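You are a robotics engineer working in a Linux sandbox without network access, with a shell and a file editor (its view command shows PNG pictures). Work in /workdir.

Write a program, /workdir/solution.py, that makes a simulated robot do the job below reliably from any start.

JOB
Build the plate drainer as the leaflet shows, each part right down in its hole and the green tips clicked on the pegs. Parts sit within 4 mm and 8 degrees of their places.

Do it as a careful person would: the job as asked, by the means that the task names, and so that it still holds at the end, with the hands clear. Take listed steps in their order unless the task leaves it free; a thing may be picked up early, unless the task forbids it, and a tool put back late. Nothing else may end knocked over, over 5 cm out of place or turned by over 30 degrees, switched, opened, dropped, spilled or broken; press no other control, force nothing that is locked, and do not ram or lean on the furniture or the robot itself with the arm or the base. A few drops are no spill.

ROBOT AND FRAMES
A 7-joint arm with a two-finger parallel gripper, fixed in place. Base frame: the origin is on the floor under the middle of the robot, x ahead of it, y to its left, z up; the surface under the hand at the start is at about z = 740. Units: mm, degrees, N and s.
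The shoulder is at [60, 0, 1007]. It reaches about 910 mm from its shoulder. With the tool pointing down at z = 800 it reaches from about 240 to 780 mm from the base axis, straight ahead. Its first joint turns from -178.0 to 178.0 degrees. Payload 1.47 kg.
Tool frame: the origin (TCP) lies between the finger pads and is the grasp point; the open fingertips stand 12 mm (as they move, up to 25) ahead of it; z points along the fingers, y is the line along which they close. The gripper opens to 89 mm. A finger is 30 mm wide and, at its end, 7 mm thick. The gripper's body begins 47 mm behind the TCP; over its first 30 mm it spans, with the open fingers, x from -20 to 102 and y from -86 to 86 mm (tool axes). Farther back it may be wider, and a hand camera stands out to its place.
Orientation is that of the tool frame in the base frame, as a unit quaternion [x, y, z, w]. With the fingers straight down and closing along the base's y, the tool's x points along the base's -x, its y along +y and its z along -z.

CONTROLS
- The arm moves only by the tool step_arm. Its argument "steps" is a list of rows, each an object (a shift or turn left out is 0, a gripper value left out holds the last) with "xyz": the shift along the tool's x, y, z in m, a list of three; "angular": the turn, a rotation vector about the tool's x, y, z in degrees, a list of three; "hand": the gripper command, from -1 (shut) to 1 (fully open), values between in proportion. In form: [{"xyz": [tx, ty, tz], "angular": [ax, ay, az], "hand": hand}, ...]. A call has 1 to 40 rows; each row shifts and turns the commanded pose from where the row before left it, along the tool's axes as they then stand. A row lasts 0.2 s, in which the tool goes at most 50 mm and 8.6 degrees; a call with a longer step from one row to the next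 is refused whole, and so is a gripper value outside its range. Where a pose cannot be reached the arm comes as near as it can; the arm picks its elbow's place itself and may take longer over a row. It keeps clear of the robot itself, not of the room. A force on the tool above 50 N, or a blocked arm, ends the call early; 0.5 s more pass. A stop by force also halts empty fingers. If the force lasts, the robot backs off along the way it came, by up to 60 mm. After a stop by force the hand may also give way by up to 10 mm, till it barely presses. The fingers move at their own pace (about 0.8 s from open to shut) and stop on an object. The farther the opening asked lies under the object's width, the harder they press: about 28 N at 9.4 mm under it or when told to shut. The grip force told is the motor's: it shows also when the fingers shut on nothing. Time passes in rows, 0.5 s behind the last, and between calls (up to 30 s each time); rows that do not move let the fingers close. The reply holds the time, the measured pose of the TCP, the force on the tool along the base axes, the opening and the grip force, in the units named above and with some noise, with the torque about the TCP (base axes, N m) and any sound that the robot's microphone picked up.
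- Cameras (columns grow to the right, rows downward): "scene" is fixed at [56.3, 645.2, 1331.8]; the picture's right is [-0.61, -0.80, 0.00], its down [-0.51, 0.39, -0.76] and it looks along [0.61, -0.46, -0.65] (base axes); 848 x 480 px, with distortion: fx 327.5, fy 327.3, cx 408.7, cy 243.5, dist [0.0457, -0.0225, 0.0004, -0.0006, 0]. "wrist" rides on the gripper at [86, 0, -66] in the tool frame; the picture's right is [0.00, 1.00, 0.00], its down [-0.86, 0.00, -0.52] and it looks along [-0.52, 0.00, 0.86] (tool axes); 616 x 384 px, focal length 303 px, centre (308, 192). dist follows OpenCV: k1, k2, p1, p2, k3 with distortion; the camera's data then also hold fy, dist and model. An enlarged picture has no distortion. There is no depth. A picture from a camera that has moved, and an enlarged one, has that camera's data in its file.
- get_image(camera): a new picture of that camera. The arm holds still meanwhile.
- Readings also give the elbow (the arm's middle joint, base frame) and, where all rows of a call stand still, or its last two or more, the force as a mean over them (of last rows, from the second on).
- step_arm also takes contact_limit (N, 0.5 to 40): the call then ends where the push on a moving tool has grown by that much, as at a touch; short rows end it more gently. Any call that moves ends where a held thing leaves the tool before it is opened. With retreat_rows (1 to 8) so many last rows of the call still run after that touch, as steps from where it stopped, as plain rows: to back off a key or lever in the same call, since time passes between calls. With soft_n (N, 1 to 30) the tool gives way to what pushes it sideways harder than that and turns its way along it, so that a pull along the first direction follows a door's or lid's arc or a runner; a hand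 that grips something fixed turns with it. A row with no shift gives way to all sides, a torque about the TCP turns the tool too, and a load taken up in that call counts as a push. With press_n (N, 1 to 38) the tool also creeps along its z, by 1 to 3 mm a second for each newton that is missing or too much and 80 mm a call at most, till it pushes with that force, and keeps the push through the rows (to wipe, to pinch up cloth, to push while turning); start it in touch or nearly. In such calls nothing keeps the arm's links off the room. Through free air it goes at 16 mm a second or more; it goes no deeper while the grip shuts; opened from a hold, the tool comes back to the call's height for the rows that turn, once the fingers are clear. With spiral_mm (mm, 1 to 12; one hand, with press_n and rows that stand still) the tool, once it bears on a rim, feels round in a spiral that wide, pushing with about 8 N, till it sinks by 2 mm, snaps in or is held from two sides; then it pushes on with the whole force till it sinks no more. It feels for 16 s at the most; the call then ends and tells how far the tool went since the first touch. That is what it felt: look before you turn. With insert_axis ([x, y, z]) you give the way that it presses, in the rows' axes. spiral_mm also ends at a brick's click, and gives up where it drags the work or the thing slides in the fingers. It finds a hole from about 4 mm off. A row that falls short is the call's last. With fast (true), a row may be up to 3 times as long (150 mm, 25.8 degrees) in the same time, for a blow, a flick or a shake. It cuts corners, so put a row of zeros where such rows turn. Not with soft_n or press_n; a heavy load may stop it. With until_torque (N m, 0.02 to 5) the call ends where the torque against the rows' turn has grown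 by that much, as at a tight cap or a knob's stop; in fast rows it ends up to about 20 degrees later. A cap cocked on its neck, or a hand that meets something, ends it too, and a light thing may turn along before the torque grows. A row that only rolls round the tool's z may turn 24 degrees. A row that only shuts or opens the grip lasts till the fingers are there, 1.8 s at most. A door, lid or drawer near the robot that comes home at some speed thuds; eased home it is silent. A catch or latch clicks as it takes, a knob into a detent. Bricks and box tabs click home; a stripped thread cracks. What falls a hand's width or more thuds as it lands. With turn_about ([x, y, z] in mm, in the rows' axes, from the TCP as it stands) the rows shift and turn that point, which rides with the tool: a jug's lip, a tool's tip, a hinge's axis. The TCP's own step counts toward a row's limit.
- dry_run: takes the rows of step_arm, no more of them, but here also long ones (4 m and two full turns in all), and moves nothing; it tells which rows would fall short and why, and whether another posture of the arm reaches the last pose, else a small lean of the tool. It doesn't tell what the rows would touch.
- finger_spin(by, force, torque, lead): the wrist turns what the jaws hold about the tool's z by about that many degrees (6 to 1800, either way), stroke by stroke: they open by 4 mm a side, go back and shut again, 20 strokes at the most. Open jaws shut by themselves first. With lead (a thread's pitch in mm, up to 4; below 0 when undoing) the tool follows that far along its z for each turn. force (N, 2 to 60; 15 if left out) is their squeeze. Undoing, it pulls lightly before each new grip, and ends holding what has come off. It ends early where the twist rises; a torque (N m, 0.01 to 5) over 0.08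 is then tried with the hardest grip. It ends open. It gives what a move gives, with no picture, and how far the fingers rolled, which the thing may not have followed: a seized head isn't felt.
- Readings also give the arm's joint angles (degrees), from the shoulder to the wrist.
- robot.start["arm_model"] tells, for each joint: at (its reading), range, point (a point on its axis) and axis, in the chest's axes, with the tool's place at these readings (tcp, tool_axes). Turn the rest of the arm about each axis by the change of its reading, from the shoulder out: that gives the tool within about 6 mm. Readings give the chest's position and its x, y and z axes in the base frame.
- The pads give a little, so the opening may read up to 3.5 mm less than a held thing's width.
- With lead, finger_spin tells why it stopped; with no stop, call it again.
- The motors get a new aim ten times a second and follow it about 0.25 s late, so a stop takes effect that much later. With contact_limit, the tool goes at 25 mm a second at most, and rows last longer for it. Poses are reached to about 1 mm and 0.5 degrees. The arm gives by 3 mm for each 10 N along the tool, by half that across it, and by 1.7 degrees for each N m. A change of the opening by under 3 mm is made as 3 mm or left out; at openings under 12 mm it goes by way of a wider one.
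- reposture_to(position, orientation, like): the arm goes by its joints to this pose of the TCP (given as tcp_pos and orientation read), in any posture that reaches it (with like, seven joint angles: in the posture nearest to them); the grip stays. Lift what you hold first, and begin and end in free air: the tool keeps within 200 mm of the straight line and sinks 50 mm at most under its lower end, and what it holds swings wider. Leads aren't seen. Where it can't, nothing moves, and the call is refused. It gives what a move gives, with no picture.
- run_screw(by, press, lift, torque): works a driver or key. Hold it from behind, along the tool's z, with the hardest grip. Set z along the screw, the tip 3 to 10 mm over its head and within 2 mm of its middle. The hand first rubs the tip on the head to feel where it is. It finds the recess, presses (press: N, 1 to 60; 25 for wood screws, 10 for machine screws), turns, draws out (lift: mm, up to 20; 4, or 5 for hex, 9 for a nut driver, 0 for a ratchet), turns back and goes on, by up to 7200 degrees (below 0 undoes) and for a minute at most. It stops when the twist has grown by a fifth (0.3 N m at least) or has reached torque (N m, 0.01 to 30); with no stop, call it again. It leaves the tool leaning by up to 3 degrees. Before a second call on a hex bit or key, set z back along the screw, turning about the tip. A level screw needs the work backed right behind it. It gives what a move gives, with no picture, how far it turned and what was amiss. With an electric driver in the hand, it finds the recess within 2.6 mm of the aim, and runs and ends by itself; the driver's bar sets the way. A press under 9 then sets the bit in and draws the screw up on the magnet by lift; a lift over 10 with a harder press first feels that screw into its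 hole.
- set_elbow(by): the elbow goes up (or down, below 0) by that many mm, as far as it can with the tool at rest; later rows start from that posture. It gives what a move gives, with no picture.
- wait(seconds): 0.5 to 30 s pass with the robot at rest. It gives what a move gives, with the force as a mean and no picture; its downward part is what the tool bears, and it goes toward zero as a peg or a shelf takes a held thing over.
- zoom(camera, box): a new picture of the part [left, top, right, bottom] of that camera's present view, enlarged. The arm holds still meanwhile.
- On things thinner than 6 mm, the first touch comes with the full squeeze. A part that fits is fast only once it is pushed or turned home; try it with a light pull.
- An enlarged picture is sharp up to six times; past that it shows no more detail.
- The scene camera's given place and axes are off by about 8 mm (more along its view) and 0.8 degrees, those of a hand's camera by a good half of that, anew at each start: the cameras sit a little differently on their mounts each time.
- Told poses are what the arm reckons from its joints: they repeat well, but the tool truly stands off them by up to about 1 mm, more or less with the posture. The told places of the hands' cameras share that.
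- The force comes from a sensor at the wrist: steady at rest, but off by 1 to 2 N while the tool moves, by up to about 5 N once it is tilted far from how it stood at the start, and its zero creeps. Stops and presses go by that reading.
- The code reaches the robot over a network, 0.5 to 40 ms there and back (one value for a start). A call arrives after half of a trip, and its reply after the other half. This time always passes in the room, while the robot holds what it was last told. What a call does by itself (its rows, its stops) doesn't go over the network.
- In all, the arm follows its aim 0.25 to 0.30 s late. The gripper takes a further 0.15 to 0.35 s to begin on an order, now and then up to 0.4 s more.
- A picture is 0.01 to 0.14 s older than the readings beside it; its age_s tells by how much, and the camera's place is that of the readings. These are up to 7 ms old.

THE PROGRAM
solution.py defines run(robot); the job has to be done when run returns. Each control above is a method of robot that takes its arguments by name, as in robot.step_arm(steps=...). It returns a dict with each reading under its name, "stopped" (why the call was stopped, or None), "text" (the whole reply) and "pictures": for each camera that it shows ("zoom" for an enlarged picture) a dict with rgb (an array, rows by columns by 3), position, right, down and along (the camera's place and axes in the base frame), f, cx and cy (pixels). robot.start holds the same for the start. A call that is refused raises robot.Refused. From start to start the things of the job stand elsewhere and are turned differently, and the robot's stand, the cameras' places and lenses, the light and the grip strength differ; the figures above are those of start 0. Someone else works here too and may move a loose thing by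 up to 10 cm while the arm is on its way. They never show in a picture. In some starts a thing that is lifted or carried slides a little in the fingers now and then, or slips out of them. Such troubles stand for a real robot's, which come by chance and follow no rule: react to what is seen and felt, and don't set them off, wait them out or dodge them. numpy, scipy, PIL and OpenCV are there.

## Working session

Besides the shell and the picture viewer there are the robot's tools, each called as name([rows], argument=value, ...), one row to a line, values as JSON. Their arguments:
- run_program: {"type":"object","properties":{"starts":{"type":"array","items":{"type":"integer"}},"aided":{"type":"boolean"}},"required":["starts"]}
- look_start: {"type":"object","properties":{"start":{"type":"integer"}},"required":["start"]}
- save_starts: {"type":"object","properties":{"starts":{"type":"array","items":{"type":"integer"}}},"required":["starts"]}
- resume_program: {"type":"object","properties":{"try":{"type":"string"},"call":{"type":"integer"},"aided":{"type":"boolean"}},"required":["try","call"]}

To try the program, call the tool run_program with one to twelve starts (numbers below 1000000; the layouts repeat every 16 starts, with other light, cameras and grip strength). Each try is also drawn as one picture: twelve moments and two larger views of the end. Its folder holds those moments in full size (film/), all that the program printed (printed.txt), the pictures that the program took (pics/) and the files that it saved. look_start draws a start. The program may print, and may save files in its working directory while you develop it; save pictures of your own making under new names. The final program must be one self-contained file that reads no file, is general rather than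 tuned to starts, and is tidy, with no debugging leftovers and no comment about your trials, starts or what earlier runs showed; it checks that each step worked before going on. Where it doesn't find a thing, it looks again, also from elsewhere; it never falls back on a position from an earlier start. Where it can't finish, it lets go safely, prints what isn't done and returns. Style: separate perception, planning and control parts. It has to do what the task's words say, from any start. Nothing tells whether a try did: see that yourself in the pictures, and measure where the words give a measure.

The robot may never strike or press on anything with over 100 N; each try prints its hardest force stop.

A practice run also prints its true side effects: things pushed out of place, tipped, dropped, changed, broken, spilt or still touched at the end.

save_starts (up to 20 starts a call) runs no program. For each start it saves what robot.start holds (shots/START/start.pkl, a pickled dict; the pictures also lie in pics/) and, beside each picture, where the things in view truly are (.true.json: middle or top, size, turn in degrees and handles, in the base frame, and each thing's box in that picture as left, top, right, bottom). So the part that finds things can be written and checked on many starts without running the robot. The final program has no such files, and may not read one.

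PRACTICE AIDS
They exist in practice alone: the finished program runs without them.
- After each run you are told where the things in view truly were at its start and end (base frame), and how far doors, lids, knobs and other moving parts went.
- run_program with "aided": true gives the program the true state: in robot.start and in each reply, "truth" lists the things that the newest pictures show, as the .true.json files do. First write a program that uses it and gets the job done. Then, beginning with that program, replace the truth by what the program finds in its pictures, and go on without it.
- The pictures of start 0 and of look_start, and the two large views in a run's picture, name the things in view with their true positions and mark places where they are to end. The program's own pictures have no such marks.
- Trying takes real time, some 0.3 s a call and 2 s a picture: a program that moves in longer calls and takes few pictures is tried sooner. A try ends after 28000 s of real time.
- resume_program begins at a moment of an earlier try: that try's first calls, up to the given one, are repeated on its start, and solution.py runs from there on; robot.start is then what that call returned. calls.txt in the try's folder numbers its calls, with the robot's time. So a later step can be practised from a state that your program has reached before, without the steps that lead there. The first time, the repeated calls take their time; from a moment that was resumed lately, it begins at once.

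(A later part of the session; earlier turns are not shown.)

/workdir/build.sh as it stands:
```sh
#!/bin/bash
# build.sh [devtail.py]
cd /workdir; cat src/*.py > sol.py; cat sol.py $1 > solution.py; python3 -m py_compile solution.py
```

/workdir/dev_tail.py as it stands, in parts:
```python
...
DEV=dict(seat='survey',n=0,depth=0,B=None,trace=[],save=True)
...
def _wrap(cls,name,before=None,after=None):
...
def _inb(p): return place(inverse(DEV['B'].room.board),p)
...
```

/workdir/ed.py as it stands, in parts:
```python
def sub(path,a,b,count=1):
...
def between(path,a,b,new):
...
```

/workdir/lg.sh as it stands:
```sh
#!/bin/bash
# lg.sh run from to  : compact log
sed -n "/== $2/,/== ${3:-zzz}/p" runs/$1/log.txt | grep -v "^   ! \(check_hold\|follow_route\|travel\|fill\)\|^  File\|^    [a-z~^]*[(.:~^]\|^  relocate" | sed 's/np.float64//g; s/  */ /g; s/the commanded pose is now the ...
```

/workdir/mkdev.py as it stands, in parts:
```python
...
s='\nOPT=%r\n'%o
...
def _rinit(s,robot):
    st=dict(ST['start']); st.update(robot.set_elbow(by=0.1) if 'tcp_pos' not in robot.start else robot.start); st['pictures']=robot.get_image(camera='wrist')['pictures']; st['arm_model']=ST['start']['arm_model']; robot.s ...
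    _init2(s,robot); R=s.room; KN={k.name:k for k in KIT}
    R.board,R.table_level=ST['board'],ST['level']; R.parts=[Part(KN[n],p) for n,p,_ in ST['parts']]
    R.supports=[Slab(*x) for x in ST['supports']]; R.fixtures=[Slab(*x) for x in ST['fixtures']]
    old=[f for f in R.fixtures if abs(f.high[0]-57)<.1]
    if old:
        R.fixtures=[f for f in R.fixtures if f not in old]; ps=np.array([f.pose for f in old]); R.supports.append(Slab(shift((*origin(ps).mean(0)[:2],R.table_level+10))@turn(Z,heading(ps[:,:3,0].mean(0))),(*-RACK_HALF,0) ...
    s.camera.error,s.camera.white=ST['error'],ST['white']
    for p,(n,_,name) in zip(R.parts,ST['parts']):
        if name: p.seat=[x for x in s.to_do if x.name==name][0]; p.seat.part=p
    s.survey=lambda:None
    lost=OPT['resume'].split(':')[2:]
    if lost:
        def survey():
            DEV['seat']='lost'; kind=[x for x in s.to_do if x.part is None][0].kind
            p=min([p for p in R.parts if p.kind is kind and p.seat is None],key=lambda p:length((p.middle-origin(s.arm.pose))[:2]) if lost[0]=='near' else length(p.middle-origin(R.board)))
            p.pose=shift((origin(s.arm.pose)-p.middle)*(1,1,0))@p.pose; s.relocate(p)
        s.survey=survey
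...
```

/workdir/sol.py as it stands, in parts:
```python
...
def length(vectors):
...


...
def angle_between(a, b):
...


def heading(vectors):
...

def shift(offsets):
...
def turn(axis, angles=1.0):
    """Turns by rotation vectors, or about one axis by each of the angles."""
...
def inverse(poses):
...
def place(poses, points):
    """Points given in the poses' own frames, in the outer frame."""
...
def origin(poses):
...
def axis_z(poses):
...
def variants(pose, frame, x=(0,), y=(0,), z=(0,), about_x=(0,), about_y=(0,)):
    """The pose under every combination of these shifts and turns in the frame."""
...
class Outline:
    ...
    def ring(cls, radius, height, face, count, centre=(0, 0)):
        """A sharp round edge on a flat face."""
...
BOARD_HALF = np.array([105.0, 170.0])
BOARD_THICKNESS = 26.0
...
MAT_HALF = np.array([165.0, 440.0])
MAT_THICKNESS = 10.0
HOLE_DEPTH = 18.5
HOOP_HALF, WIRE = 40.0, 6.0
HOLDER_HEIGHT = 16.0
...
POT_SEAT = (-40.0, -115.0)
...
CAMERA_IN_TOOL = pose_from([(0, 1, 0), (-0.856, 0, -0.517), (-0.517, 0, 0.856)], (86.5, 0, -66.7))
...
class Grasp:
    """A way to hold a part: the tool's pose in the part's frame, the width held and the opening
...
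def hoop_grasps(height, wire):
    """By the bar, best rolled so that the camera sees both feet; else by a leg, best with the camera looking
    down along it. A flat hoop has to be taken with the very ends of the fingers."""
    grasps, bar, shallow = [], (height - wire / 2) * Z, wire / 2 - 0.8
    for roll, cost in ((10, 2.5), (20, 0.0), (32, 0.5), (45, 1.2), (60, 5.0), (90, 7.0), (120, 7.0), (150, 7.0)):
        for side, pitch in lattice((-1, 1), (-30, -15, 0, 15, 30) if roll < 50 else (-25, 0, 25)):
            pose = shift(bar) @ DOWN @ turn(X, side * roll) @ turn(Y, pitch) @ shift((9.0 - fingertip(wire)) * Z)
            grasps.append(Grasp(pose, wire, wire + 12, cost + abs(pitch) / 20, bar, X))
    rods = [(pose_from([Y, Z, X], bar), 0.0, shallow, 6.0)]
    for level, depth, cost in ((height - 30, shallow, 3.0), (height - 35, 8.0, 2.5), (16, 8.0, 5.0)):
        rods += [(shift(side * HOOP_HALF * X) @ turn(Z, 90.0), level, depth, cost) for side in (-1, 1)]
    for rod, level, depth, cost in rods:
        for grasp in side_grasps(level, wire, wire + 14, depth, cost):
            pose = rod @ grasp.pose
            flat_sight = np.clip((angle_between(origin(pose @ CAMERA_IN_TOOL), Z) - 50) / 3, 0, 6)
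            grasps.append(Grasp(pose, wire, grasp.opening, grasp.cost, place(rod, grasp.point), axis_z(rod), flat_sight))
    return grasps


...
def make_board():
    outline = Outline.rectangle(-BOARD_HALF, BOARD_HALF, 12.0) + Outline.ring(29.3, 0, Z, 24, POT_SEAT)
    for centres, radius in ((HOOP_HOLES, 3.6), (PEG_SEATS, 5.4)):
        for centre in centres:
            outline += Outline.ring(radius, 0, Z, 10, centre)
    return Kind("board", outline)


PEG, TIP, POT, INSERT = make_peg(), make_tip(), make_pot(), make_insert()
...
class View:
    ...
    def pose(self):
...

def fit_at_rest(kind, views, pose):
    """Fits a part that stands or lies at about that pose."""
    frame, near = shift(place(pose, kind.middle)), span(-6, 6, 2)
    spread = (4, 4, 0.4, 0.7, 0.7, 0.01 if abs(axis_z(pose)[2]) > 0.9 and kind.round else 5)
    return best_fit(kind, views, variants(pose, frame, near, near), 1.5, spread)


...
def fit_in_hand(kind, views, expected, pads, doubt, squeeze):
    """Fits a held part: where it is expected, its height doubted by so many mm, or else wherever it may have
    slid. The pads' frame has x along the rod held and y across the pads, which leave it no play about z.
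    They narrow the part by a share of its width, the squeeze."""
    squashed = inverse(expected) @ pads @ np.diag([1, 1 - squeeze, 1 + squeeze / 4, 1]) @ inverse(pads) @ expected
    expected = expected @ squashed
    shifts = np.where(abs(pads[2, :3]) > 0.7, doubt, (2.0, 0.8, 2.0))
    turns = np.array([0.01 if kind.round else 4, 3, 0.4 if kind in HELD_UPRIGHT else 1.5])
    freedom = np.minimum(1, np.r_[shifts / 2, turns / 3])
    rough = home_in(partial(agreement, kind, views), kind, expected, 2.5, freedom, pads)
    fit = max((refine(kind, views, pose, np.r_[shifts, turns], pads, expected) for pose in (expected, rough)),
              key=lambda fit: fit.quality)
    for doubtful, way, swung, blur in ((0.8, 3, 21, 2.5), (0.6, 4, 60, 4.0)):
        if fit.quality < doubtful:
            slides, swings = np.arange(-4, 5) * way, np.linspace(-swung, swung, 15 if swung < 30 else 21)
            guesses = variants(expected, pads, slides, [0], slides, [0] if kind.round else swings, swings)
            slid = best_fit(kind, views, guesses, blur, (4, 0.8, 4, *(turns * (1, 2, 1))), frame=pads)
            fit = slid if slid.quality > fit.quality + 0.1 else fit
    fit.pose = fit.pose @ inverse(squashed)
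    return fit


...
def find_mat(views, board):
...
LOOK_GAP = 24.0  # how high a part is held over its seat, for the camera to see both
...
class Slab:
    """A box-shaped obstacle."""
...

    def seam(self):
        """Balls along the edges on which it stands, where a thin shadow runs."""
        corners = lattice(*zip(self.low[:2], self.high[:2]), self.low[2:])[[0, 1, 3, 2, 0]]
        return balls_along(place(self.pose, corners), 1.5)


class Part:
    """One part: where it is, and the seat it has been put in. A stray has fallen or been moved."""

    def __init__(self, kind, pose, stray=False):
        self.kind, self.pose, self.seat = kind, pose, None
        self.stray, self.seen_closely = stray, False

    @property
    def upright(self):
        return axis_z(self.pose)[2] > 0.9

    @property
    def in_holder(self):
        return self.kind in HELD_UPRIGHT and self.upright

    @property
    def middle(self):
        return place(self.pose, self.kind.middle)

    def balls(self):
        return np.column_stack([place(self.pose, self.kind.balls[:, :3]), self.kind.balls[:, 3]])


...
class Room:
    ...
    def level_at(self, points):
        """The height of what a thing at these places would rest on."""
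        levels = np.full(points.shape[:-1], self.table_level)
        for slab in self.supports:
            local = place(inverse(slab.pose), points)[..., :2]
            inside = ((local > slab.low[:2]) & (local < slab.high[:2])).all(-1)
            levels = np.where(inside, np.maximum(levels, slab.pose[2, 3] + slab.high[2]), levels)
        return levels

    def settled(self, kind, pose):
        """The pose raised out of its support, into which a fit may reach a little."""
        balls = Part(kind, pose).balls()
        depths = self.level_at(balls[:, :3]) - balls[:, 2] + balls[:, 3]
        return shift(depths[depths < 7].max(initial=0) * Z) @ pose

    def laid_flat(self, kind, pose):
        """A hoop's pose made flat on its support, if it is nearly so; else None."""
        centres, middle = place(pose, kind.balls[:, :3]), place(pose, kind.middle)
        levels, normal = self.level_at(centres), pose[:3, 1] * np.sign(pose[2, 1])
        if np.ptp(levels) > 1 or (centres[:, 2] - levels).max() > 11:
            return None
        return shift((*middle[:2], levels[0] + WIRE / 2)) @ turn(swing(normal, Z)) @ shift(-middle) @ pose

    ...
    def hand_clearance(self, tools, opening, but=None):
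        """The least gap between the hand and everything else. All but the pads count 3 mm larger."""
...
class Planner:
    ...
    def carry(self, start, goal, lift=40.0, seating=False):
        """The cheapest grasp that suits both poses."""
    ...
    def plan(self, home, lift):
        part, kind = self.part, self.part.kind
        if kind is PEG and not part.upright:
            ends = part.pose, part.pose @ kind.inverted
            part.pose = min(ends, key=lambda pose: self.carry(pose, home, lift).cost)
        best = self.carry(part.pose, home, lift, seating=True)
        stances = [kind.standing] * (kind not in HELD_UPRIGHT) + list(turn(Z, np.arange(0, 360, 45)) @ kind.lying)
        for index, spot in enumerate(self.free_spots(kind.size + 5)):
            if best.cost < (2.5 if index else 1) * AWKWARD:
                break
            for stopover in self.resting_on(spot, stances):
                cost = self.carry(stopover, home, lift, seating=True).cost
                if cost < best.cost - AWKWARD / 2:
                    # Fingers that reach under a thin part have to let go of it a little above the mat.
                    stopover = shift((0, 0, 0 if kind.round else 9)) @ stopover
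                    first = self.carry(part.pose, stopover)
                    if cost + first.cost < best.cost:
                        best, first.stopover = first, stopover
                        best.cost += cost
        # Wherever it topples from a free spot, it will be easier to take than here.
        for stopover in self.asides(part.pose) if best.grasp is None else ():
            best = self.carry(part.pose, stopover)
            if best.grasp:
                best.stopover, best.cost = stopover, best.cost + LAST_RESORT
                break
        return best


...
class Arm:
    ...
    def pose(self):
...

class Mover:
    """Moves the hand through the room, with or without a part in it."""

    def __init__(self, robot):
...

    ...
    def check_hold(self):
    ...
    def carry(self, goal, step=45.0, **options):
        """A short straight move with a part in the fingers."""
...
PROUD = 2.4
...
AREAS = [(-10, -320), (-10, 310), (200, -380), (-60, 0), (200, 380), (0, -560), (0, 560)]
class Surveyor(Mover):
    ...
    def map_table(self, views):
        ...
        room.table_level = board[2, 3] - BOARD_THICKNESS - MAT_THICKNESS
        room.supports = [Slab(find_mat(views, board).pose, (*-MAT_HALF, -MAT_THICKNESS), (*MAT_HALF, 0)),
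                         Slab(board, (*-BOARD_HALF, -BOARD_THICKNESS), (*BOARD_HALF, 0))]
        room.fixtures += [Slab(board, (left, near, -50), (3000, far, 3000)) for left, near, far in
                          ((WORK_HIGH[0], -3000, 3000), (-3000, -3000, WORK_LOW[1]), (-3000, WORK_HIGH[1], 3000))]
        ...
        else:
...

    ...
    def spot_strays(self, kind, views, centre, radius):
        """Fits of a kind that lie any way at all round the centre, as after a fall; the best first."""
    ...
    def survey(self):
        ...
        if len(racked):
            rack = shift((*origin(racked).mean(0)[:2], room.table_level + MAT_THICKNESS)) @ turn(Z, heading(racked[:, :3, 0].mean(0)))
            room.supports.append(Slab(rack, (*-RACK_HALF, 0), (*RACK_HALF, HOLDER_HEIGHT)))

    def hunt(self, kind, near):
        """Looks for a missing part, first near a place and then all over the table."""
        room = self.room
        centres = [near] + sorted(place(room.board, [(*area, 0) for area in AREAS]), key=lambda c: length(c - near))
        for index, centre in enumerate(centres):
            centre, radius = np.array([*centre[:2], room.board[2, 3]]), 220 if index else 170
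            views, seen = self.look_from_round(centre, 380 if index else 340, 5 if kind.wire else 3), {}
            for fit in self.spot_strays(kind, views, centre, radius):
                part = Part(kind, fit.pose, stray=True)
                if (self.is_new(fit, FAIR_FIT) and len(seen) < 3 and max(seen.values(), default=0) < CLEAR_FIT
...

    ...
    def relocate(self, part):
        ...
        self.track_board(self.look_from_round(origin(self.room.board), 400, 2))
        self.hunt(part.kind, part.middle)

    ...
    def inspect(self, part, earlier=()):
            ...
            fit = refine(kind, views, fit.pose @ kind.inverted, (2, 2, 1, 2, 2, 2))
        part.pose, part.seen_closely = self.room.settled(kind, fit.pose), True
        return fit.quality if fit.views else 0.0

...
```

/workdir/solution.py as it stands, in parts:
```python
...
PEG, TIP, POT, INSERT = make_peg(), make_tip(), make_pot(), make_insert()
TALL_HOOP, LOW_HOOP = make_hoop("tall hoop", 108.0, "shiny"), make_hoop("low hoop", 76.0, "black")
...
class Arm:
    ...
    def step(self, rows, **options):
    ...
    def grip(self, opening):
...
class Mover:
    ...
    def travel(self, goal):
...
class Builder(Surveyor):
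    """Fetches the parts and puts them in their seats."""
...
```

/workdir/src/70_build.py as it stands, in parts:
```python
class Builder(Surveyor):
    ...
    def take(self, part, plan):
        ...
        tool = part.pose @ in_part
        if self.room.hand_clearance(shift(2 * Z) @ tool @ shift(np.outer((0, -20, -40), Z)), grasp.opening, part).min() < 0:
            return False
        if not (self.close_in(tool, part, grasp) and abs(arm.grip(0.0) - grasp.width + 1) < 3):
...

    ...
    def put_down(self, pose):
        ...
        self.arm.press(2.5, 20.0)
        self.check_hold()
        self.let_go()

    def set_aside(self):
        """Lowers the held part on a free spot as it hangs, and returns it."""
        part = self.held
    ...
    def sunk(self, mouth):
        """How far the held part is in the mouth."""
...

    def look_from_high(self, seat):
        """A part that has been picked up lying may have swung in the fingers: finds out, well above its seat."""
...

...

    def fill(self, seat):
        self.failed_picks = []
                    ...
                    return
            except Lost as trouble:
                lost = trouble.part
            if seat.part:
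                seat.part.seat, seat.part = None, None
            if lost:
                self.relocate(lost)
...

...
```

```bash
cd /workdir && cp -r src tmp/src_027 && cat > tmp/e70.py <<'P'
from ed import *
# peg slides
sub(V,'''    for doubtful, way, swung, blur in ((0.8, 3, 21, 2.5), (0.6, 4, 60, 4.0)):
        if fit.quality < doubtful:
            slides, swings = np.arange(-4, 5) * way, np.linspace(-swung, swung, 15 if swung < 30 else 21)
            guesses = variants(expected, pads, slides, [0], slides, [0] if kind.round else swings, swings)
''','''    # A peg that has slid along itself still fits well, as its sides make up most of its outline.
    sure, steps = (0.9, 8) if kind is PEG else (0.8, 4)
    for doubtful, way, swung, blur in ((sure, 3, 21, 2.5), (0.6, 4, 60, 4.0)):
        if fit.quality < doubtful:
            lengthwise, sideways = (np.arange(-count, count + 1) * way for count in (steps, 4))
            swings = np.linspace(-swung, swung, 15 if swung < 30 else 21)
            guesses = variants(expected, pads, lengthwise, [0], sideways, [0] if kind.round else swings, swings)
''')
# peg direction
sub(V,'''def fit_at_rest(''','''def with_foot_near(kind, pose, spot):
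    """A peg's ends look alike: its foot is taken to be the end that is nearer to the spot."""
    ends = (pose, pose @ kind.inverted) if kind is PEG else (pose,)
    return min(ends, key=lambda end: length(origin(end) - spot))


def fit_at_rest(''')
sub(P,'''        if kind is PEG and not part.upright:
            ends = part.pose, part.pose @ kind.inverted
            part.pose = min(ends, key=lambda pose: self.carry(pose, home, lift).cost)
''','')
sub(J,'''        """Looks for a missing part, first near a place and then all over the table."""
        room = self.room
        centres = [near] + sorted(place(room.board, [(*area, 0) for area in AREAS]), key=lambda c: length(c - near))
        for index, centre in enumerate(centres):
            centre, radius = np.array([*centre[:2], room.board[2, 3]]), 220 if index else 170
''','''        """Looks for a missing part, first near the place where its foot was and then all over the table."""
        room, near = self.room, np.array([*near[:2], self.room.board[2, 3]])
        centres = [near] + sorted(place(room.board, [(*area, 0) for area in AREAS]), key=lambda c: length(c - near))
        for index, centre in enumerate(centres):
''')
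sub(J,'''            for fit in self.spot_strays(kind, views, centre, radius):
                part = Part(kind, fit.pose, stray=True)''','''            for fit in self.spot_strays(kind, views, centre, 220 if index else 170):
                part = Part(kind, with_foot_near(kind, fit.pose, near), stray=True)''')
sub(J,'self.hunt(part.kind, part.middle)','self.hunt(part.kind, origin(part.pose))')
sub(J,'''        part.pose, part.seen_closely = self.room.settled(kind, fit.pose), True
''','''        part.pose = self.room.settled(kind, with_foot_near(kind, fit.pose, origin(part.pose)))
        part.seen_closely = True
''')
sub(C,'''class Mover:''','''class UpsideDown(Trouble):
    """A tip slides right down its peg without a click: the peg stands on its head."""


class Mover:''')
sub(B,'''                self.check_hold()
                if self.sunk(mouth) > 3.5 or arm.snaps > snaps:
''','''                self.check_hold()
                if seat.kind is TIP and arm.snaps == snaps:
                    self.check_peg(seat, mouth)
                if self.sunk(mouth) > 3.5 or arm.snaps > snaps:
''')
sub(B,'''    def look_from_high(''','''    def check_peg(self, seat, mouth):
        """A peg that has fallen may have been put in the wrong way up; a light push on the tip tells."""
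        if seat.host.part.stray and self.sunk(mouth) > seat.depth - PROUD:
            self.carry(shift((seat.depth + LOOK_GAP) * Z) @ self.arm.pose, 10.0)
            self.set_aside()
            raise UpsideDown(f"{seat.host.name} stands on its head")

    def look_from_high(''')
sub(B,'''            except Lost as trouble:
                lost = trouble.part
''','''            except Lost as trouble:
                lost = trouble.part
            except UpsideDown:
                self.turn_over(seat.host)
''')
sub(B,'''    def fill(self, seat):''','''    def turn_over(self, seat):
        """Takes a peg out and puts it in the other way up."""
        peg, seat.part = seat.part, None
        peg.pose, peg.seat, peg.seen_closely = peg.pose @ PEG.inverted, None, True
        self.fill(seat)

    def fill(self, seat):''')
# recess
sub(K,'HOLE_DEPTH = 18.5\n','HOLE_DEPTH, RECESS_RADIUS = 18.5, 29.3\n')
sub(K,'Outline.ring(29.3, 0','Outline.ring(RECESS_RADIUS, 0')
sub(P,'''    def seam(self):''','''    def top_at(self, points):
        """The height of its top over or under the points; -inf beside it."""
        local = place(inverse(self.pose), points)[..., :2]
        inside = ((local > self.low[:2]) & (local < self.high[:2])).all(-1)
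        return np.where(inside, self.pose[2, 3] + self.high[2], -np.inf)

    def seam(self):''')
sub(P,'''class Part:''','''class BoardSlab(Slab):
    """The board, with the recess for the pot, into which a small part may fall."""

    def __init__(self, pose):
        super().__init__(pose, (*-BOARD_HALF, -BOARD_THICKNESS), (*BOARD_HALF, 0))

    def within_recess(self, points):
        """How far the points lie inside the recess's wall and over its floor."""
        local = place(inverse(self.pose), points) - (*POT_SEAT, -HOLE_DEPTH)
        return RECESS_RADIUS - length(local[..., :2]), local[..., 2]

    def distance(self, points):
        return np.maximum(super().distance(points), np.minimum(*self.within_recess(points)))

    def top_at(self, points):
        return super().top_at(points) - HOLE_DEPTH * (self.within_recess(points)[0] > 0)


class Part:''')
between(P,'''        levels = np.full(points.shape[:-1], self.table_level)''','''    def settled(''','''        return np.max([slab.top_at(points) for slab in self.supports], axis=0, initial=self.table_level)

''')
sub(P,'''        if np.ptp(levels) > 1 or (centres[:, 2] - levels).max() > 11:
            return None
        return shift((*middle[:2], levels[0] + WIRE / 2))''','''        level = levels.max()
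        if (levels > level - 1).mean() < 0.65 or abs(centres[:, 2] - level - WIRE / 2).max() > 8:
            return None
        return shift((*middle[:2], level + WIRE / 2))''')
sub(J,'''        room.supports = [Slab(find_mat(views, board).pose, (*-MAT_HALF, -MAT_THICKNESS), (*MAT_HALF, 0)),
                         Slab(board, (*-BOARD_HALF, -BOARD_THICKNESS), (*BOARD_HALF, 0))]
''','''        mat = Slab(find_mat(views, board).pose, (*-MAT_HALF, -MAT_THICKNESS), (*MAT_HALF, 0))
        room.supports = [mat, BoardSlab(board)]
''')
# long lines
sub(B,'''        if self.room.hand_clearance(shift(2 * Z) @ tool @ shift(np.outer((0, -20, -40), Z)), grasp.opening, part).min() < 0:
''','''        way_in = shift(2 * Z) @ tool @ shift(np.outer((0, -20, -40), Z))
        if self.room.hand_clearance(way_in, grasp.opening, part).min() < 0:
''')
sub(K,'''            pose = rod @ grasp.pose
            flat_sight = np.clip((angle_between(origin(pose @ CAMERA_IN_TOOL), Z) - 50) / 3, 0, 6)
            grasps.append(Grasp(pose, wire, grasp.opening, grasp.cost, place(rod, grasp.point), axis_z(rod), flat_sight))
''','''            pose, point = rod @ grasp.pose, place(rod, grasp.point)
            flat_sight = np.clip((angle_between(origin(pose @ CAMERA_IN_TOOL), Z) - 50) / 3, 0, 6)
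            grasps.append(Grasp(pose, wire, grasp.opening, grasp.cost, point, axis_z(rod), flat_sight))
''')
sub(J,'''            rack = shift((*origin(racked).mean(0)[:2], room.table_level + MAT_THICKNESS)) @ turn(Z, heading(racked[:, :3, 0].mean(0)))
''','''            middle = (*origin(racked).mean(0)[:2], room.table_level + MAT_THICKNESS)
            rack = shift(middle) @ turn(Z, heading(racked[:, :3, 0].mean(0)))
''')
P
PYTHONPATH=. python3 tmp/e70.py && ./build.sh && awk 'length>120{print FILENAME": "FNR}' src/*.py; sed -i "s/R.supports=\[Slab(\*x) for x in ST\['supports'\]\];/R.supports=[Slab(*x) for x in ST['supports']]; R.supports[1]=BoardSlab(R.board);/" mkdev.py; grep -n "near" src/70_build.py | head
```

```text
19:        """A loose part for the seat, and how to take it: a stray, as it may be in the way; else the nearest,
```

```bash
cd /workdir && cat > tmp/recess.py <<'P'

DEV['skip']=[TALL_HOOP,LOW_HOOP,POT,INSERT]
_take=Builder.take
def _take2(s,part,plan):
    r=_take(s,part,plan)
    if r and part.kind is TIP and DEV['seat'] in('tip 2','tip 3','tip 4') and DEV['seat'] not in DEV.setdefault('rec',[]):
        DEV['rec'].append(DEV['seat']); rng=np.random.default_rng(int(abs(s.room.board[0,3])*1000)+len(DEV['rec']))
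        spot=place(s.room.board,(*(np.array(POT_SEAT)+rng.uniform(-12,12,2)),rng.uniform(25,45)))
        s.travel(shift(spot-origin(s.held_pose))@s.arm.aim); s.arm.grip(40); s.arm.step([{}]*3); print('DROP',DEV['seat'],_inb(origin(s.held_pose)).round()); s.arm.grip(0.0); s.check_hold()
    return r
Builder.take=_take2
_wrap(Builder,'turn_over',lambda s,seat:print('  -> TURN OVER',seat.name))
_rel=Builder.relocate
def _rel2(s,part):
    _rel(s,part)
    p=s.room.parts[-1]
    if p.kind is PEG and not p.upright and DEV['seat']=='peg 1' and not DEV.get('flipped'): DEV['flipped']=1; p.pose=p.pose@PEG.inverted
Builder.relocate=_rel2
P
python3 mkdev.py drops=peg p=0.8 early=.5 keep=3 extra=tmp/recess.py && python3 -c "import ast;ast.parse(open('solution.py').read())"
```

```text
(no output)
```

run_program(starts=[1,3,4,7], aided=true)

```text
start 1: the program ran to its end; ended at 1061 s after 517 calls; force stops 0; side effects: none; picture: runs/028_start1/film.png
truly, at the start (base frame, mm): tall plate hoop middle [-13.0, 777.0, 804.0], turned -45.0 degrees; tall plate hoop middle [34.0, 730.0, 804.0], turned -45.0 degrees; tall plate hoop middle [57.0, 707.0, 804.0], turned -45.0 degrees; tall plate hoop middle [104.0, 660.0, 804.0], turned -45.0 degrees; low saucer hoop middle [13.0, 751.0, 788.0], turned -45.0 degrees; low saucer hoop middle [83.0, 681.0, 788.0], turned -45.0 degrees; low saucer hoop middle [129.0, 634.0, 788.0], turned -45.0 degrees; glass peg middle [407.0, 293.0, 807.0], turned -45.0 degrees; glass peg middle [446.0, 254.0, 807.0], turned -45.0 degrees; glass peg middle [486.0, 214.0, 807.0], turned -45.0 degrees; glass peg middle [525.0, 175.0, 807.0], turned -45.0 degrees; cutlery pot middle [607.0, 363.0, 797.0], turned 128.0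 degrees; pot drain insert middle [547.0, 286.0, 809.0], turned -134.0 degrees; peg tip middle [273.0, 294.0, 761.0], turned 113.0 degrees; peg tip middle [349.0, 175.0, 761.0], turned -77.0 degrees; peg tip middle [457.0, 200.0, 761.0], turned -60.0 degrees
truly, at the end (base frame, mm): tall plate hoop middle [55.0, 709.0, 804.0], turned -45.0 degrees; tall plate hoop middle [101.0, 663.0, 804.0], turned -45.0 degrees; low saucer hoop middle [83.0, 681.0, 788.0], turned -45.0 degrees; low saucer hoop middle [129.0, 634.0, 788.0], turned -45.0 degrees; glass peg middle [247.0, 621.0, 816.0], turned -60.0 degrees; glass peg middle [306.0, 568.0, 815.0], turned 19.0 degrees; glass peg middle [363.0, 511.0, 815.0], turned -17.0 degrees; glass peg middle [420.0, 454.0, 815.0], turned -163.0 degrees; cutlery pot middle [607.0, 363.0, 797.0], turned 128.0 degrees; pot drain insert middle [547.0, 286.0, 809.0], turned -134.0 degrees; peg tip middle [259.0, 638.0, 785.0], turned 146.0 degrees; peg tip middle [349.0, 175.0, 761.0], turned -77.0 degrees; peg tip middle [458.0, 200.0, 761.0], turned -60.0 degrees; peg tip middle [434.0, 100.0, 761.0], turned 13.0 degrees; drainer base middle [286.0, 491.0, 763.0], turned -45.0 degrees; grey drainer board middle [272.0, 477.0, 754.0], turned -45.0 degrees
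FAILED tip 1 tip 1 could not be put in The plate drainer is built.  peg 1 {'relocate': 13, 'press 4 ': 6, 'press 7 ': 10, 'check q': 14, 'DROP': 3, 'FAILED': 1}
cpu 441 calls 517

start 3: the program ran to its end; ended at 1390 s after 605 calls; force stops 0; side effects: none; picture: runs/028_start3/film.png
truly, at the start (base frame, mm): tall plate hoop middle [128.0, 635.0, 804.0], turned -45.0 degrees; tall plate hoop middle [175.0, 589.0, 804.0], turned -45.0 degrees; tall plate hoop middle [198.0, 565.0, 804.0], turned -45.0 degrees; tall plate hoop middle [245.0, 519.0, 804.0], turned -45.0 degrees; low saucer hoop middle [154.0, 610.0, 788.0], turned -45.0 degrees; low saucer hoop middle [224.0, 540.0, 788.0], turned -45.0 degrees; low saucer hoop middle [271.0, 493.0, 788.0], turned -45.0 degrees; glass peg middle [548.0, 152.0, 807.0], turned -45.0 degrees; glass peg middle [588.0, 112.0, 807.0], turned -45.0 degrees; glass peg middle [627.0, 73.0, 807.0], turned -45.0 degrees; glass peg middle [667.0, 33.0, 807.0], turned -45.0 degrees; cutlery pot middle [854.0, 239.0, 768.0], turned 127.0 degrees; pot drain insert middle [662.0, 194.0, 809.0], turned 133.0 degrees; peg tip middle [552.0, 100.0, 761.0], turned 32.0 degrees; peg tip middle [501.0, 23.0, 761.0], turned 26.0 degrees; peg tip middle [519.0, -39.0, 749.0], turned -41.0 degrees
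truly, at the end (base frame, mm): tall plate hoop middle [126.0, 638.0, 804.0], turned -45.0 degrees; tall plate hoop middle [173.0, 591.0, 804.0], turned -45.0 degrees; tall plate hoop middle [196.0, 568.0, 804.0], turned -45.0 degrees; tall plate hoop middle [243.0, 521.0, 804.0], turned -45.0 degrees; low saucer hoop middle [154.0, 610.0, 788.0], turned -45.0 degrees; low saucer hoop middle [224.0, 540.0, 788.0], turned -45.0 degrees; low saucer hoop middle [271.0, 493.0, 788.0], turned -45.0 degrees; glass peg middle [391.0, 483.0, 815.0], turned -73.0 degrees; glass peg middle [447.0, 426.0, 815.0], turned 16.0 degrees; glass peg middle [504.0, 370.0, 815.0], turned -14.0 degrees; glass peg middle [561.0, 313.0, 815.0], turned 19.0 degrees; cutlery pot middle [854.0, 239.0, 768.0], turned 127.0 degrees; pot drain insert middle [662.0, 194.0, 809.0], turned 133.0 degrees; peg tip middle [391.0, 483.0, 871.0], turned 160.0 degrees; peg tip middle [487.0, 244.0, 769.0], turned 39.0 degrees; peg tip middle [466.0, 228.0, 767.0], turned -45.0 degrees
FAILED tip 3 tip 3 could not be put in The plate drainer is built.  tip 3 {'relocate': 14, 'press 4 ': 5, 'press 7 ': 3, 'check q': 14, 'snap': 2, 'DROP': 5, 'FAILED': 1}
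cpu 1194 calls 605

start 4: the program ran to its end; ended at 1495 s after 670 calls; force stops 0; side effects: none; picture: runs/028_start4/film.png
truly, at the start (base frame, mm): tall plate hoop middle [93.0, 671.0, 804.0], turned -45.0 degrees; tall plate hoop middle [140.0, 624.0, 804.0], turned -45.0 degrees; tall plate hoop middle [163.0, 601.0, 804.0], turned -45.0 degrees; tall plate hoop middle [210.0, 554.0, 804.0], turned -45.0 degrees; low saucer hoop middle [119.0, 645.0, 788.0], turned -45.0 degrees; low saucer hoop middle [189.0, 575.0, 788.0], turned -45.0 degrees; low saucer hoop middle [235.0, 528.0, 788.0], turned -45.0 degrees; glass peg middle [513.0, 187.0, 807.0], turned -45.0 degrees; glass peg middle [552.0, 148.0, 807.0], turned -45.0 degrees; glass peg middle [592.0, 108.0, 807.0], turned -45.0 degrees; glass peg middle [631.0, 69.0, 807.0], turned -45.0 degrees; cutlery pot middle [592.0, 261.0, 797.0], turned 106.0 degrees; pot drain insert middle [720.0, 246.0, 809.0], turned -57.0 degrees; peg tip middle [398.0, 101.0, 751.0], turned 157.0 degrees; peg tip middle [499.0, 107.0, 761.0], turned -98.0 degrees; peg tip middle [501.0, -4.0, 749.0], turned -53.0 degrees
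truly, at the end (base frame, mm): tall plate hoop middle [91.0, 673.0, 804.0], turned -45.0 degrees; tall plate hoop middle [137.0, 626.0, 804.0], turned -45.0 degrees; tall plate hoop middle [161.0, 603.0, 804.0], turned -45.0 degrees; tall plate hoop middle [207.0, 556.0, 804.0], turned -45.0 degrees; low saucer hoop middle [119.0, 645.0, 788.0], turned -45.0 degrees; low saucer hoop middle [189.0, 575.0, 788.0], turned -45.0 degrees; low saucer hoop middle [235.0, 528.0, 788.0], turned -45.0 degrees; glass peg middle [356.0, 518.0, 815.0], turned -16.0 degrees; glass peg middle [412.0, 461.0, 815.0], turned 105.0 degrees; glass peg middle [469.0, 405.0, 815.0], turned 138.0 degrees; glass peg middle [525.0, 349.0, 815.0], turned 104.0 degrees; cutlery pot middle [592.0, 261.0, 797.0], turned 106.0 degrees; pot drain insert middle [720.0, 246.0, 809.0], turned -57.0 degrees; peg tip middle [412.0, 462.0, 872.0], turned 60.0 degrees; peg tip middle [455.0, 273.0, 769.0], turned -109.0 degrees; peg tip middle [356.0, 518.0, 872.0], turned -134.0 degrees
FAILED tip 4 tip 4 could not be put in The plate drainer is built.  tip 4 {'relocate': 17, 'SHORT': 1, 'press 4 ': 6, 'press 7 ': 4, 'check q': 16, 'snap': 3, 'DROP': 6, 'FAILED': 1}
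cpu 948 calls 670

start 7: the program ran to its end; ended at 1477 s after 640 calls; force stops 0; side effects: none; picture: runs/028_start7/film.png
truly, at the start (base frame, mm): tall plate hoop middle [22.0, 741.0, 804.0], turned -45.0 degrees; tall plate hoop middle [69.0, 695.0, 804.0], turned -45.0 degrees; tall plate hoop middle [92.0, 671.0, 804.0], turned -45.0 degrees; tall plate hoop middle [139.0, 625.0, 804.0], turned -45.0 degrees; low saucer hoop middle [48.0, 716.0, 788.0], turned -45.0 degrees; low saucer hoop middle [118.0, 646.0, 788.0], turned -45.0 degrees; low saucer hoop middle [165.0, 599.0, 788.0], turned -45.0 degrees; glass peg middle [442.0, 258.0, 807.0], turned -45.0 degrees; glass peg middle [482.0, 218.0, 807.0], turned -45.0 degrees; glass peg middle [521.0, 179.0, 807.0], turned -45.0 degrees; glass peg middle [561.0, 139.0, 807.0], turned -45.0 degrees; cutlery pot middle [514.0, 302.0, 797.0], turned -38.0 degrees; pot drain insert middle [625.0, 304.0, 809.0], turned 119.0 degrees; peg tip middle [312.0, 257.0, 761.0], turned 86.0 degrees; peg tip middle [425.0, 210.0, 761.0], turned -124.0 degrees; peg tip middle [507.0, 135.0, 761.0], turned -102.0 degrees
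truly, at the end (base frame, mm): tall plate hoop middle [20.0, 744.0, 804.0], turned -45.0 degrees; tall plate hoop middle [67.0, 697.0, 804.0], turned -45.0 degrees; tall plate hoop middle [90.0, 674.0, 804.0], turned -45.0 degrees; tall plate hoop middle [137.0, 627.0, 804.0], turned -45.0 degrees; low saucer hoop middle [48.0, 716.0, 788.0], turned -45.0 degrees; low saucer hoop middle [118.0, 646.0, 788.0], turned -45.0 degrees; low saucer hoop middle [165.0, 599.0, 788.0], turned -45.0 degrees; glass peg middle [285.0, 589.0, 815.0], turned -68.0 degrees; glass peg middle [342.0, 532.0, 815.0], turned -90.0 degrees; glass peg middle [398.0, 476.0, 815.0], turned -58.0 degrees; glass peg middle [455.0, 419.0, 815.0], turned 164.0 degrees; cutlery pot middle [514.0, 302.0, 797.0], turned -39.0 degrees; pot drain insert middle [625.0, 304.0, 809.0], turned 119.0 degrees; peg tip middle [378.0, 332.0, 767.0], turned 53.0 degrees; peg tip middle [285.0, 589.0, 871.0], turned -58.0 degrees; peg tip middle [364.0, 354.0, 769.0], turned -170.0 degrees
FAILED tip 3 tip 3 could not be put in The plate drainer is built.  tip 3 {'relocate': 14, 'press 4 ': 7, 'press 7 ': 4, 'check q': 16, 'snap': 2, 'DROP': 5, 'FAILED': 1}
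cpu 1530 calls 640
```

```bash
cd /workdir; for r in runs/028*; do echo $r; grep -h "^DROP\|^  -> \|BOARD\|FAILED\|left the\|no plan\|no room\|fingertips" $r/log.txt | cut -c1-100 | uniq | awk '!s[substr($0,1,12)]++ || /DROP|TURN/' ; done; W=150 ./lg.sh 028_start1 'tip 1' | head -50
```

```text
runs/028_start1
DROP peg 1 [ 14. -33. 147.]
  -> peg [21. -1.  7.] 91 missing 0 ERR [4 0 2] tilt 90/90
DROP peg 2 [ -54. -281.  147.]
  -> peg [ -56. -281.   32.] 1 missing 0 ERR [1 0 0] tilt 0/1
DROP peg 4 [ -42. -365.  119.]
  -> TURN OVER peg 1
  -> peg [11. 81.  5.] 90 missing 0 ERR [2 0 0] tilt 89/90
  -> tip [ 84. 124.  10.] 91 missing 0 ERR [1 0 1] tilt 90/90
FAILED tip 1 tip 1 could not be put in
runs/028_start3
DROP peg 1 [ -28. -149.  146.]
  -> peg [ -27. -104.    5.] 90 missing 0 ERR [1 0 1] tilt 90/90
DROP peg 2 [ -10. -161.  146.]
  -> peg [  -2. -156.    5.] 90 missing 0 ERR [1 1 0] tilt 89/90
DROP peg 3 [  -9. -226.  125.]
  -> TURN OVER peg 1
DROP tip 2 [ -33. -117.   31.]
  -> tip [ -33. -117.   -7.] 2 missing 0 ERR [1 0 0] tilt 2/0
  no plan
DROP tip 3 [ -51. -110.   36.]
FAILED tip 3 tip 3 could not be put in
runs/028_start4
DROP peg 1 [ -55. -225.  146.]
  -> peg [ -56. -226.   32.] 0 missing 0 ERR [0 0 3] tilt 0/0
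DROP peg 2 [ 37. -41. 146.]
  -> peg [  4. -48.   6.] 89 missing 0 ERR [1 1 3] tilt 89/90
DROP peg 3 [  -8. -223.  124.]
DROP peg 4 [ -99. -279.  122.]
DROP tip 2 [ -40. -115.   38.]
  -> tip [ -40. -115.   -8.] 0 missing 0 ERR [1 0 1] tilt 0/0
  -> TURN OVER peg 2
  -> peg [-158.  201.  -21.] 90 missing 0 ERR [0 1 2] tilt 90/90
DROP tip 3 [ -35. -125.   33.]
  no plan
FAILED tip 4 tip 4 could not be put in
runs/028_start7
DROP peg 1 [ -34. -165.  146.]
  -> peg [  21. -195.  -21.] 90 missing 0 ERR [-1  0  1] tilt 90/90
DROP peg 2 [ 38. -41. 147.]
  -> peg [ 74. -65.   6.] 91 missing 0 ERR [-2  0  1] tilt 90/90
DROP peg 3 [ -29. -120.  133.]
  -> peg [ -31. -137.   40.] 0 missing 0 ERR [-1 -1  2] tilt 0/0
  -> TURN OVER peg 1
DROP tip 2 [ -51. -108.   43.]
  -> tip [ -49. -127.   -9.] 90 missing 0 ERR [-2  0  1] tilt 89/90
  no plan
  -> TURN OVER peg 2
DROP tip 3 [ -42. -104.   26.]
FAILED tip 3 tip 3 could not be put in
== tip 1 t 330.4 # 203
 plan 0.1 lean 0 twist 1 grasp 0 stop None cpu 0.3
 confirm q 0.98 moved [-0.4 0.79 0.14] tilt 0.6
 inhand q 0.94 foot [-1.19 0.25 -0.66] rot [-0.06 -0.47 -0. ] w 16.7
 mouth q 0.75 [10.04 -2.13 -0.5 ] tilt 5.7
 press 7 #216 from [[0.6, 1.3, 6.9]] to [[0.7, 0.9, 7.0]] F [-0.3, 0.2, 7.4] dt 2.1
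 inhand q 0.95 foot [ 2.13 1.03 -0.37] rot [-0.27 1.3 -0. ] w 18.7
 mouth q 0.33 [-1.48 1.59 0.09] tilt 4.8
 press 7 #224 from [[0.6, -1.1, 4.1]] to [[-2.6, -2.1, 4.3]] F [-0.5, -0.1, 7.3] dt 2.1
 #225 361.1 ['heard: thud'] [258.3, 616.0, 915.7] [-0.6, 0.3, 0.1] 18.5
 press 7 #229 from [[-0.0, 0.4, 2.9]] to [[0.5, 0.1, -22.8]] F [-0.4, 0.2, -0.2] dt 2.1
 inhand q 0.98 foot [-7.94 -0.63 -1.56] rot [ 0.4 -3.49 0. ] w 18.5
 press 2.5 #236 from [[-82.2, -304.1, -115.2]] to [[-81.7, -304.1, -122.8]] F [-1.0, -0.3, 2.7] dt 3.1
 -> TURN OVER peg 1
== peg 1 t 378.6 # 238
 plan 13.5 lean 56 twist -46 grasp 43 stop [-116. -505. -31.] cpu 5.5
 confirm q 0.01 moved [ 3.19 4.72 -0.02] tilt 175.6
 ! take Lost('the peg was lost')
 hunt peg [ 74. 112. 96.]
 strays 3 [(0.49, 11, 81, 4, 90, ''), (0.43, 9, 95, -28, 91, ''), (0.39, 26, 89, 5, 90, '')]
 inspect 0.87 [11. 81. 5.] [-0.88 -0.47 0.01] ERR [2 0 0] tilt 89/90
 -> peg [11. 81. 5.] 90 missing 0 ERR [2 0 0] tilt 89/90
 plan 5.0 lean 45 twist 1 grasp 5 stop None cpu 0.8
 confirm q 0.94 moved [-0.87 0.73 0.21] tilt 89.7
 inhand q 0.88 foot [-0.48 -0.01 0.68] rot [-0.13 -0.39 0.13] w 9.9
 inhand q 0.85 foot [ 0.01 -0.06 0.15] rot [-0. -0.19 0. ] w 9.9
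 mouth q 0.86 [-0.55 1.08 0.52] tilt 0.0
 press 4 #272 from [[-0.1, 0.6, 2.2]] to [[0.0, 0.8, -12.2]] F [-0.3, 0.5, -0.1] dt 2.2
 press 8 #273 from [[0.0, 0.8, -12.2]] to [[2.6, 1.1, -18.1]] F [-0.7, -0.1, 8.1] dt 2.1
 check q 0.89 off [ 2.23 0.95 -0.02] tilt 1.6
 check q 0.94 off [1.97 1.03 0.97] tilt 1.3
 plan 0.2 lean 0 twist 91 grasp 0 stop None cpu 0.3
 reposture [112.2, -11.1, -30.6] -> [75.3, -9.5, 2.2]
 confirm q 0.47 moved [-4.53 4.58 0.01] tilt 0.1
 inhand q 0.87 foot [-0.01 0.24 1.61] rot [-0.02 -1.56 0. ] w 16.1
 mouth q 0.93 [-3.3 -2.45 -0.95] tilt 0.7
 press 7 #294 from [[0.5, -0.1, 2.9]] to [[1.9, 0.6, -2.8]] F [-0.6, 0.3, 6.3] dt 2.1
 inhand q 0.86 foot [-1.38 0.96 0.19] rot [-0.39 -0.17 -0.01] w 16.1
 mouth q 0.94 [ 1. -0.94 0.01] tilt 0.3
 press 7 #301 from [[-0.5, -0.3, 2.2]] to [[1.0, 1.0, -2.9]] F [-0.7, 0.1, 7.1] dt 2.1
 press 7 #306 from [[0.0, 0.2, 2.5]] to [[1.0, 0.9, -3.3]] F [-0.3, 0.2, 6.6] dt 2.1
 inhand q 0.90 foot [0.02 0.21 0. ] rot [ 0.06 0.81 -0. ] w 16.1
 mouth q 0.95 [-0.32 -0.11 0. ] tilt 0.5
 press 7 #313 from [[1.0, 0.3, 2.3]] to [[2.5, 0.6, -3.4]] F [-0.6, 0.2, 7.1] dt 2.1
 press 7 #318 from [[-0.4, 0.8, 2.5]] to [[1.2, 1.5, -3.2]] F [-0.7, 0.2, 7.0] dt 2.1
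 press 7 #323 from [[-0.4, -0.9, 2.3]] to [[1.4, -0.1, -3.4]] F [-0.8, 0.1, 7.6] dt 2.1
 inhand q 0.91 foot [0.39 0.19 0.39] rot [ 0.02 0.52 -0. ] w 16.1
 mouth q 0.95 [0.2 0.49 0. ] tilt 0.3
 press 7 #330 from [[1.4, -0.3, 1.5]] to [[2.8, 0.8, -3.6]] F [-0.5, 0.2, 7.1] dt 2.1
 press 14 #331 from [[2.8, 0.8, -3.6]] to [[4.9, 1.2, -3.8]] F [-0.4, 0.2, 14.6] dt 2.4
```

```bash
cd /workdir && W=150 ./lg.sh 028_start1 'peg 1' 'peg 2' | head -24;  W=150 ./lg.sh 028_start1 'tip 1' | sed -n 51,75p; python3 - <<'P'
from PIL import Image
import glob
fs=sorted(glob.glob('/workdir/runs/028_start1/o*'+'.jpg'))
print([f.split('/')[-1] for f in fs if 'peg1' in f or 'tip1' in f][:60])
P
```

```text
== peg 1 t 48.4 # 25
 plan 0.0 lean 1 twist 0 grasp 0 stop None cpu 0.3
 reposture [52.8, -14.3, 46.0] -> [102.0, -9.4, 3.1]
 confirm q 0.98 moved [ 0.02 0.02 -0.05] tilt 0.5
DROP peg 1 [ 14. -33. 147.]
 ! try_travel Lost('the peg was lost')
 hunt peg [ 14. -34. 35.]
 strays 3 [(0.55, 20, 0, 6, 90, ''), (0.39, 13, -27, 6, 90, ''), (0.36, 30, 34, 6, 89, '')]
 inspect 0.85 [21. -1. 7.] [ 0.26 0.97 -0.01] ERR [4 0 2] tilt 90/90
 -> peg [21. -1. 7.] 91 missing 0 ERR [4 0 2] tilt 90/90
 plan 2.9 lean 44 twist 59 grasp 5 stop None cpu 0.5
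 confirm q 0.90 moved [-1.72 -0.5 -0.13] tilt 88.7
 inhand q 0.88 foot [-20.11 1.52 26.91] rot [ -0.37 -14.2 0.48] w 9.7
 inhand q 0.84 foot [ 0.68 0.43 -0.86] rot [-0.28 0.63 0.16] w 9.7
 mouth q 0.90 [-1.06 -0.08 -0.48] tilt 0.0
 press 4 #70 from [[-0.4, 0.6, 2.3]] to [[-0.1, 1.4, -5.3]] F [-0.5, -0.6, 4.7] dt 2.1
 press 8 #71 from [[-0.1, 1.4, -5.3]] to [[1.5, 2.6, -5.3]] F [-0.7, -0.4, 8.2] dt 2.7
 press 14 #72 from [[1.5, 2.6, -5.3]] to [[3.1, 3.4, -9.3]] F [-1.1, -0.4, 13.1] dt 2.7
 inhand q 0.80 foot [-4.42 -0.57 1.72] rot [ 0.12 -2.64 -0.05] w 9.7
 mouth q 0.91 [-0.97 0.01 0.06] tilt 0.0
 press 4 #81 from [[-0.4, 0.8, 2.5]] to [[0.4, 0.8, -9.4]] F [-0.7, -0.3, 4.7] dt 2.1
 press 8 #82 from [[0.4, 0.8, -9.4]] to [[1.3, 1.1, -9.5]] F [-0.8, -0.5, 8.2] dt 2.3
 press 14 #83 from [[1.3, 1.1, -9.5]] to [[2.7, 2.8, -11.9]] F [-1.2, -0.5, 12.9] dt 2.3
 check q 0.89 off [ 0.33 -1.12 0. ] tilt 1.0
 press 17 #332 from [[4.9, 1.2, -3.8]] to [[5.5, 2.5, -4.0]] F [-0.4, 0.5, 17.7] dt 2.3
 press 20 #333 from [[5.5, 2.5, -4.0]] to [[6.9, 2.4, -4.3]] F [-0.4, 0.7, 21.0] dt 2.3
 #335 525.0 ['heard: thud'] [250.1, 625.5, 900.3] [-0.6, 0.3, 0.1] 36.3
 check q 0.00 off [0. 0. 0.] tilt 0.0
 check q 0.00 off [0. 0. 0.] tilt 0.0
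 check q 0.00 off [0. 0. 0.] tilt 0.0
 check q 0.00 off [0. 0. 0.] tilt 0.0
 hunt tip [ 68. 120. 93.]
 strays 3 [(0.68, 84, 123, 10, 89, ''), (0.09, 73, 126, 92, 47, 'X')]
 inspect 0.56 [ 84. 124. 10.] [-0.98 -0.19 -0.01] ERR [1 0 1] tilt 90/90
 -> tip [ 84. 124. 10.] 91 missing 0 ERR [1 0 1] tilt 90/90
 plan 11.0 lean 61 twist -17 grasp 72 stop None cpu 14.7
 confirm q 0.18 moved [-0.11 0.21 0.06] tilt 90.7
 ! take Lost('the tip was lost')
 hunt tip [ 94. 126. 10.]
 strays 3 [(0.72, 84, 123, 9, 91, ''), (0.07, 76, 129, 93, 41, 'X')]
 inspect 0.71 [ 84. 124. 10.] [-0.98 -0.18 -0. ] ERR [1 0 1] tilt 90/90
 -> tip [ 84. 124. 10.] 90 missing 0 ERR [1 0 1] tilt 90/90
 plan 9.8 lean 60 twist -17 grasp 20 stop None cpu 15.0
 confirm q 0.18 moved [-0.04 -0.56 0.03] tilt 90.3
 ! take Lost('the tip was lost')
 hunt tip [ 95. 126. 10.]
 strays 3 [(0.73, 84, 123, 9, 90, ''), (0.08, 76, 129, 93, 40, 'X')]
 inspect 0.68 [ 83. 124. 10.] [-0.98 -0.18 -0.01] ERR [0 0 1] tilt 90/90
 -> tip [ 83. 124. 10.] 91 missing 0 ERR [0 0 1] tilt 90/90
['o001_peg1_pick0.jpg', 'o002_peg1_hunt0.jpg', 'o002_peg1_hunt1.jpg', 'o002_peg1_hunt2.jpg', 'o003_peg1_inspect0.jpg', 'o003_peg1_inspect1.jpg', 'o004_peg1_pick0.jpg', 'o005_peg1_hand0.jpg', 'o006_peg1_seat0.jpg', 'o006_peg1_seat1.jpg', 'o007_peg1_seat0.jpg', 'o007_peg1_seat1.jpg', 'o008_peg1_check0.jpg', 'o024_tip1_pick0.jpg', 'o025_tip1_seat0.jpg', 'o026_tip1_seat0.jpg', 'o027_tip1_hand0.jpg', 'o028_peg1_pick0.jpg', 'o029_peg1_hunt0.jpg', 'o029_peg1_hunt1.jpg', 'o029_peg1_hunt2.jpg', 'o030_peg1_inspect0.jpg', 'o030_peg1_inspect1.jpg', 'o031_peg1_pick0.jpg', 'o032_peg1_seat0.jpg', 'o032_peg1_seat1.jpg', 'o033_peg1_check0.jpg', 'o034_peg1_pick0.jpg', 'o035_peg1_seat0.jpg', 'o036_peg1_seat0.jpg', 'o037_peg1_seat0.jpg', 'o038_peg1_seat0.jpg', 'o039_peg1_check0.jpg',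 'o040_peg1_check0.jpg', 'o040_peg1_check1.jpg', 'o041_peg1_hunt0.jpg', 'o041_peg1_hunt1.jpg', 'o041_peg1_hunt2.jpg', 'o042_peg1_inspect0.jpg', 'o042_peg1_inspect1.jpg', 'o043_peg1_pick0.jpg', 'o044_peg1_hunt0.jpg', 'o044_peg1_hunt1.jpg', 'o044_peg1_hunt2.jpg', 'o045_peg1_inspect0.jpg', 'o045_peg1_inspect1.jpg', 'o046_peg1_pick0.jpg', 'o047_peg1_hunt0.jpg', 'o047_peg1_hunt1.jpg', 'o047_peg1_hunt2.jpg', 'o048_peg1_inspect0.jpg', 'o048_peg1_inspect1.jpg', 'o049_peg1_pick0.jpg', 'o050_peg1_hunt0.jpg', 'o050_peg1_hunt1.jpg', 'o050_peg1_hunt2.jpg', 'o051_peg1_inspect0.jpg', 'o051_peg1_inspect1.jpg', 'o052_peg1_pick0.jpg', 'o053_peg1_hunt0.jpg']
```

```bash
cd /workdir && python3 - <<'P'
from PIL import Image
d='/workdir/runs/028_start1/'
fs=['o008_peg1_check0.jpg','o025_tip1_seat0.jpg','o033_peg1_check0.jpg','o034_peg1_pick0.jpg','o035_peg1_seat0.jpg','o043_peg1_pick0.jpg']
W=Image.new('RGB',(1650,686))
for i,f in enumerate(fs): W.paste(Image.open(d+f).resize((550,343)),((i%3)*550,(i//3)*343))
W.save('/workdir/tmp/v.png')
P
```

```text
(no output)
```

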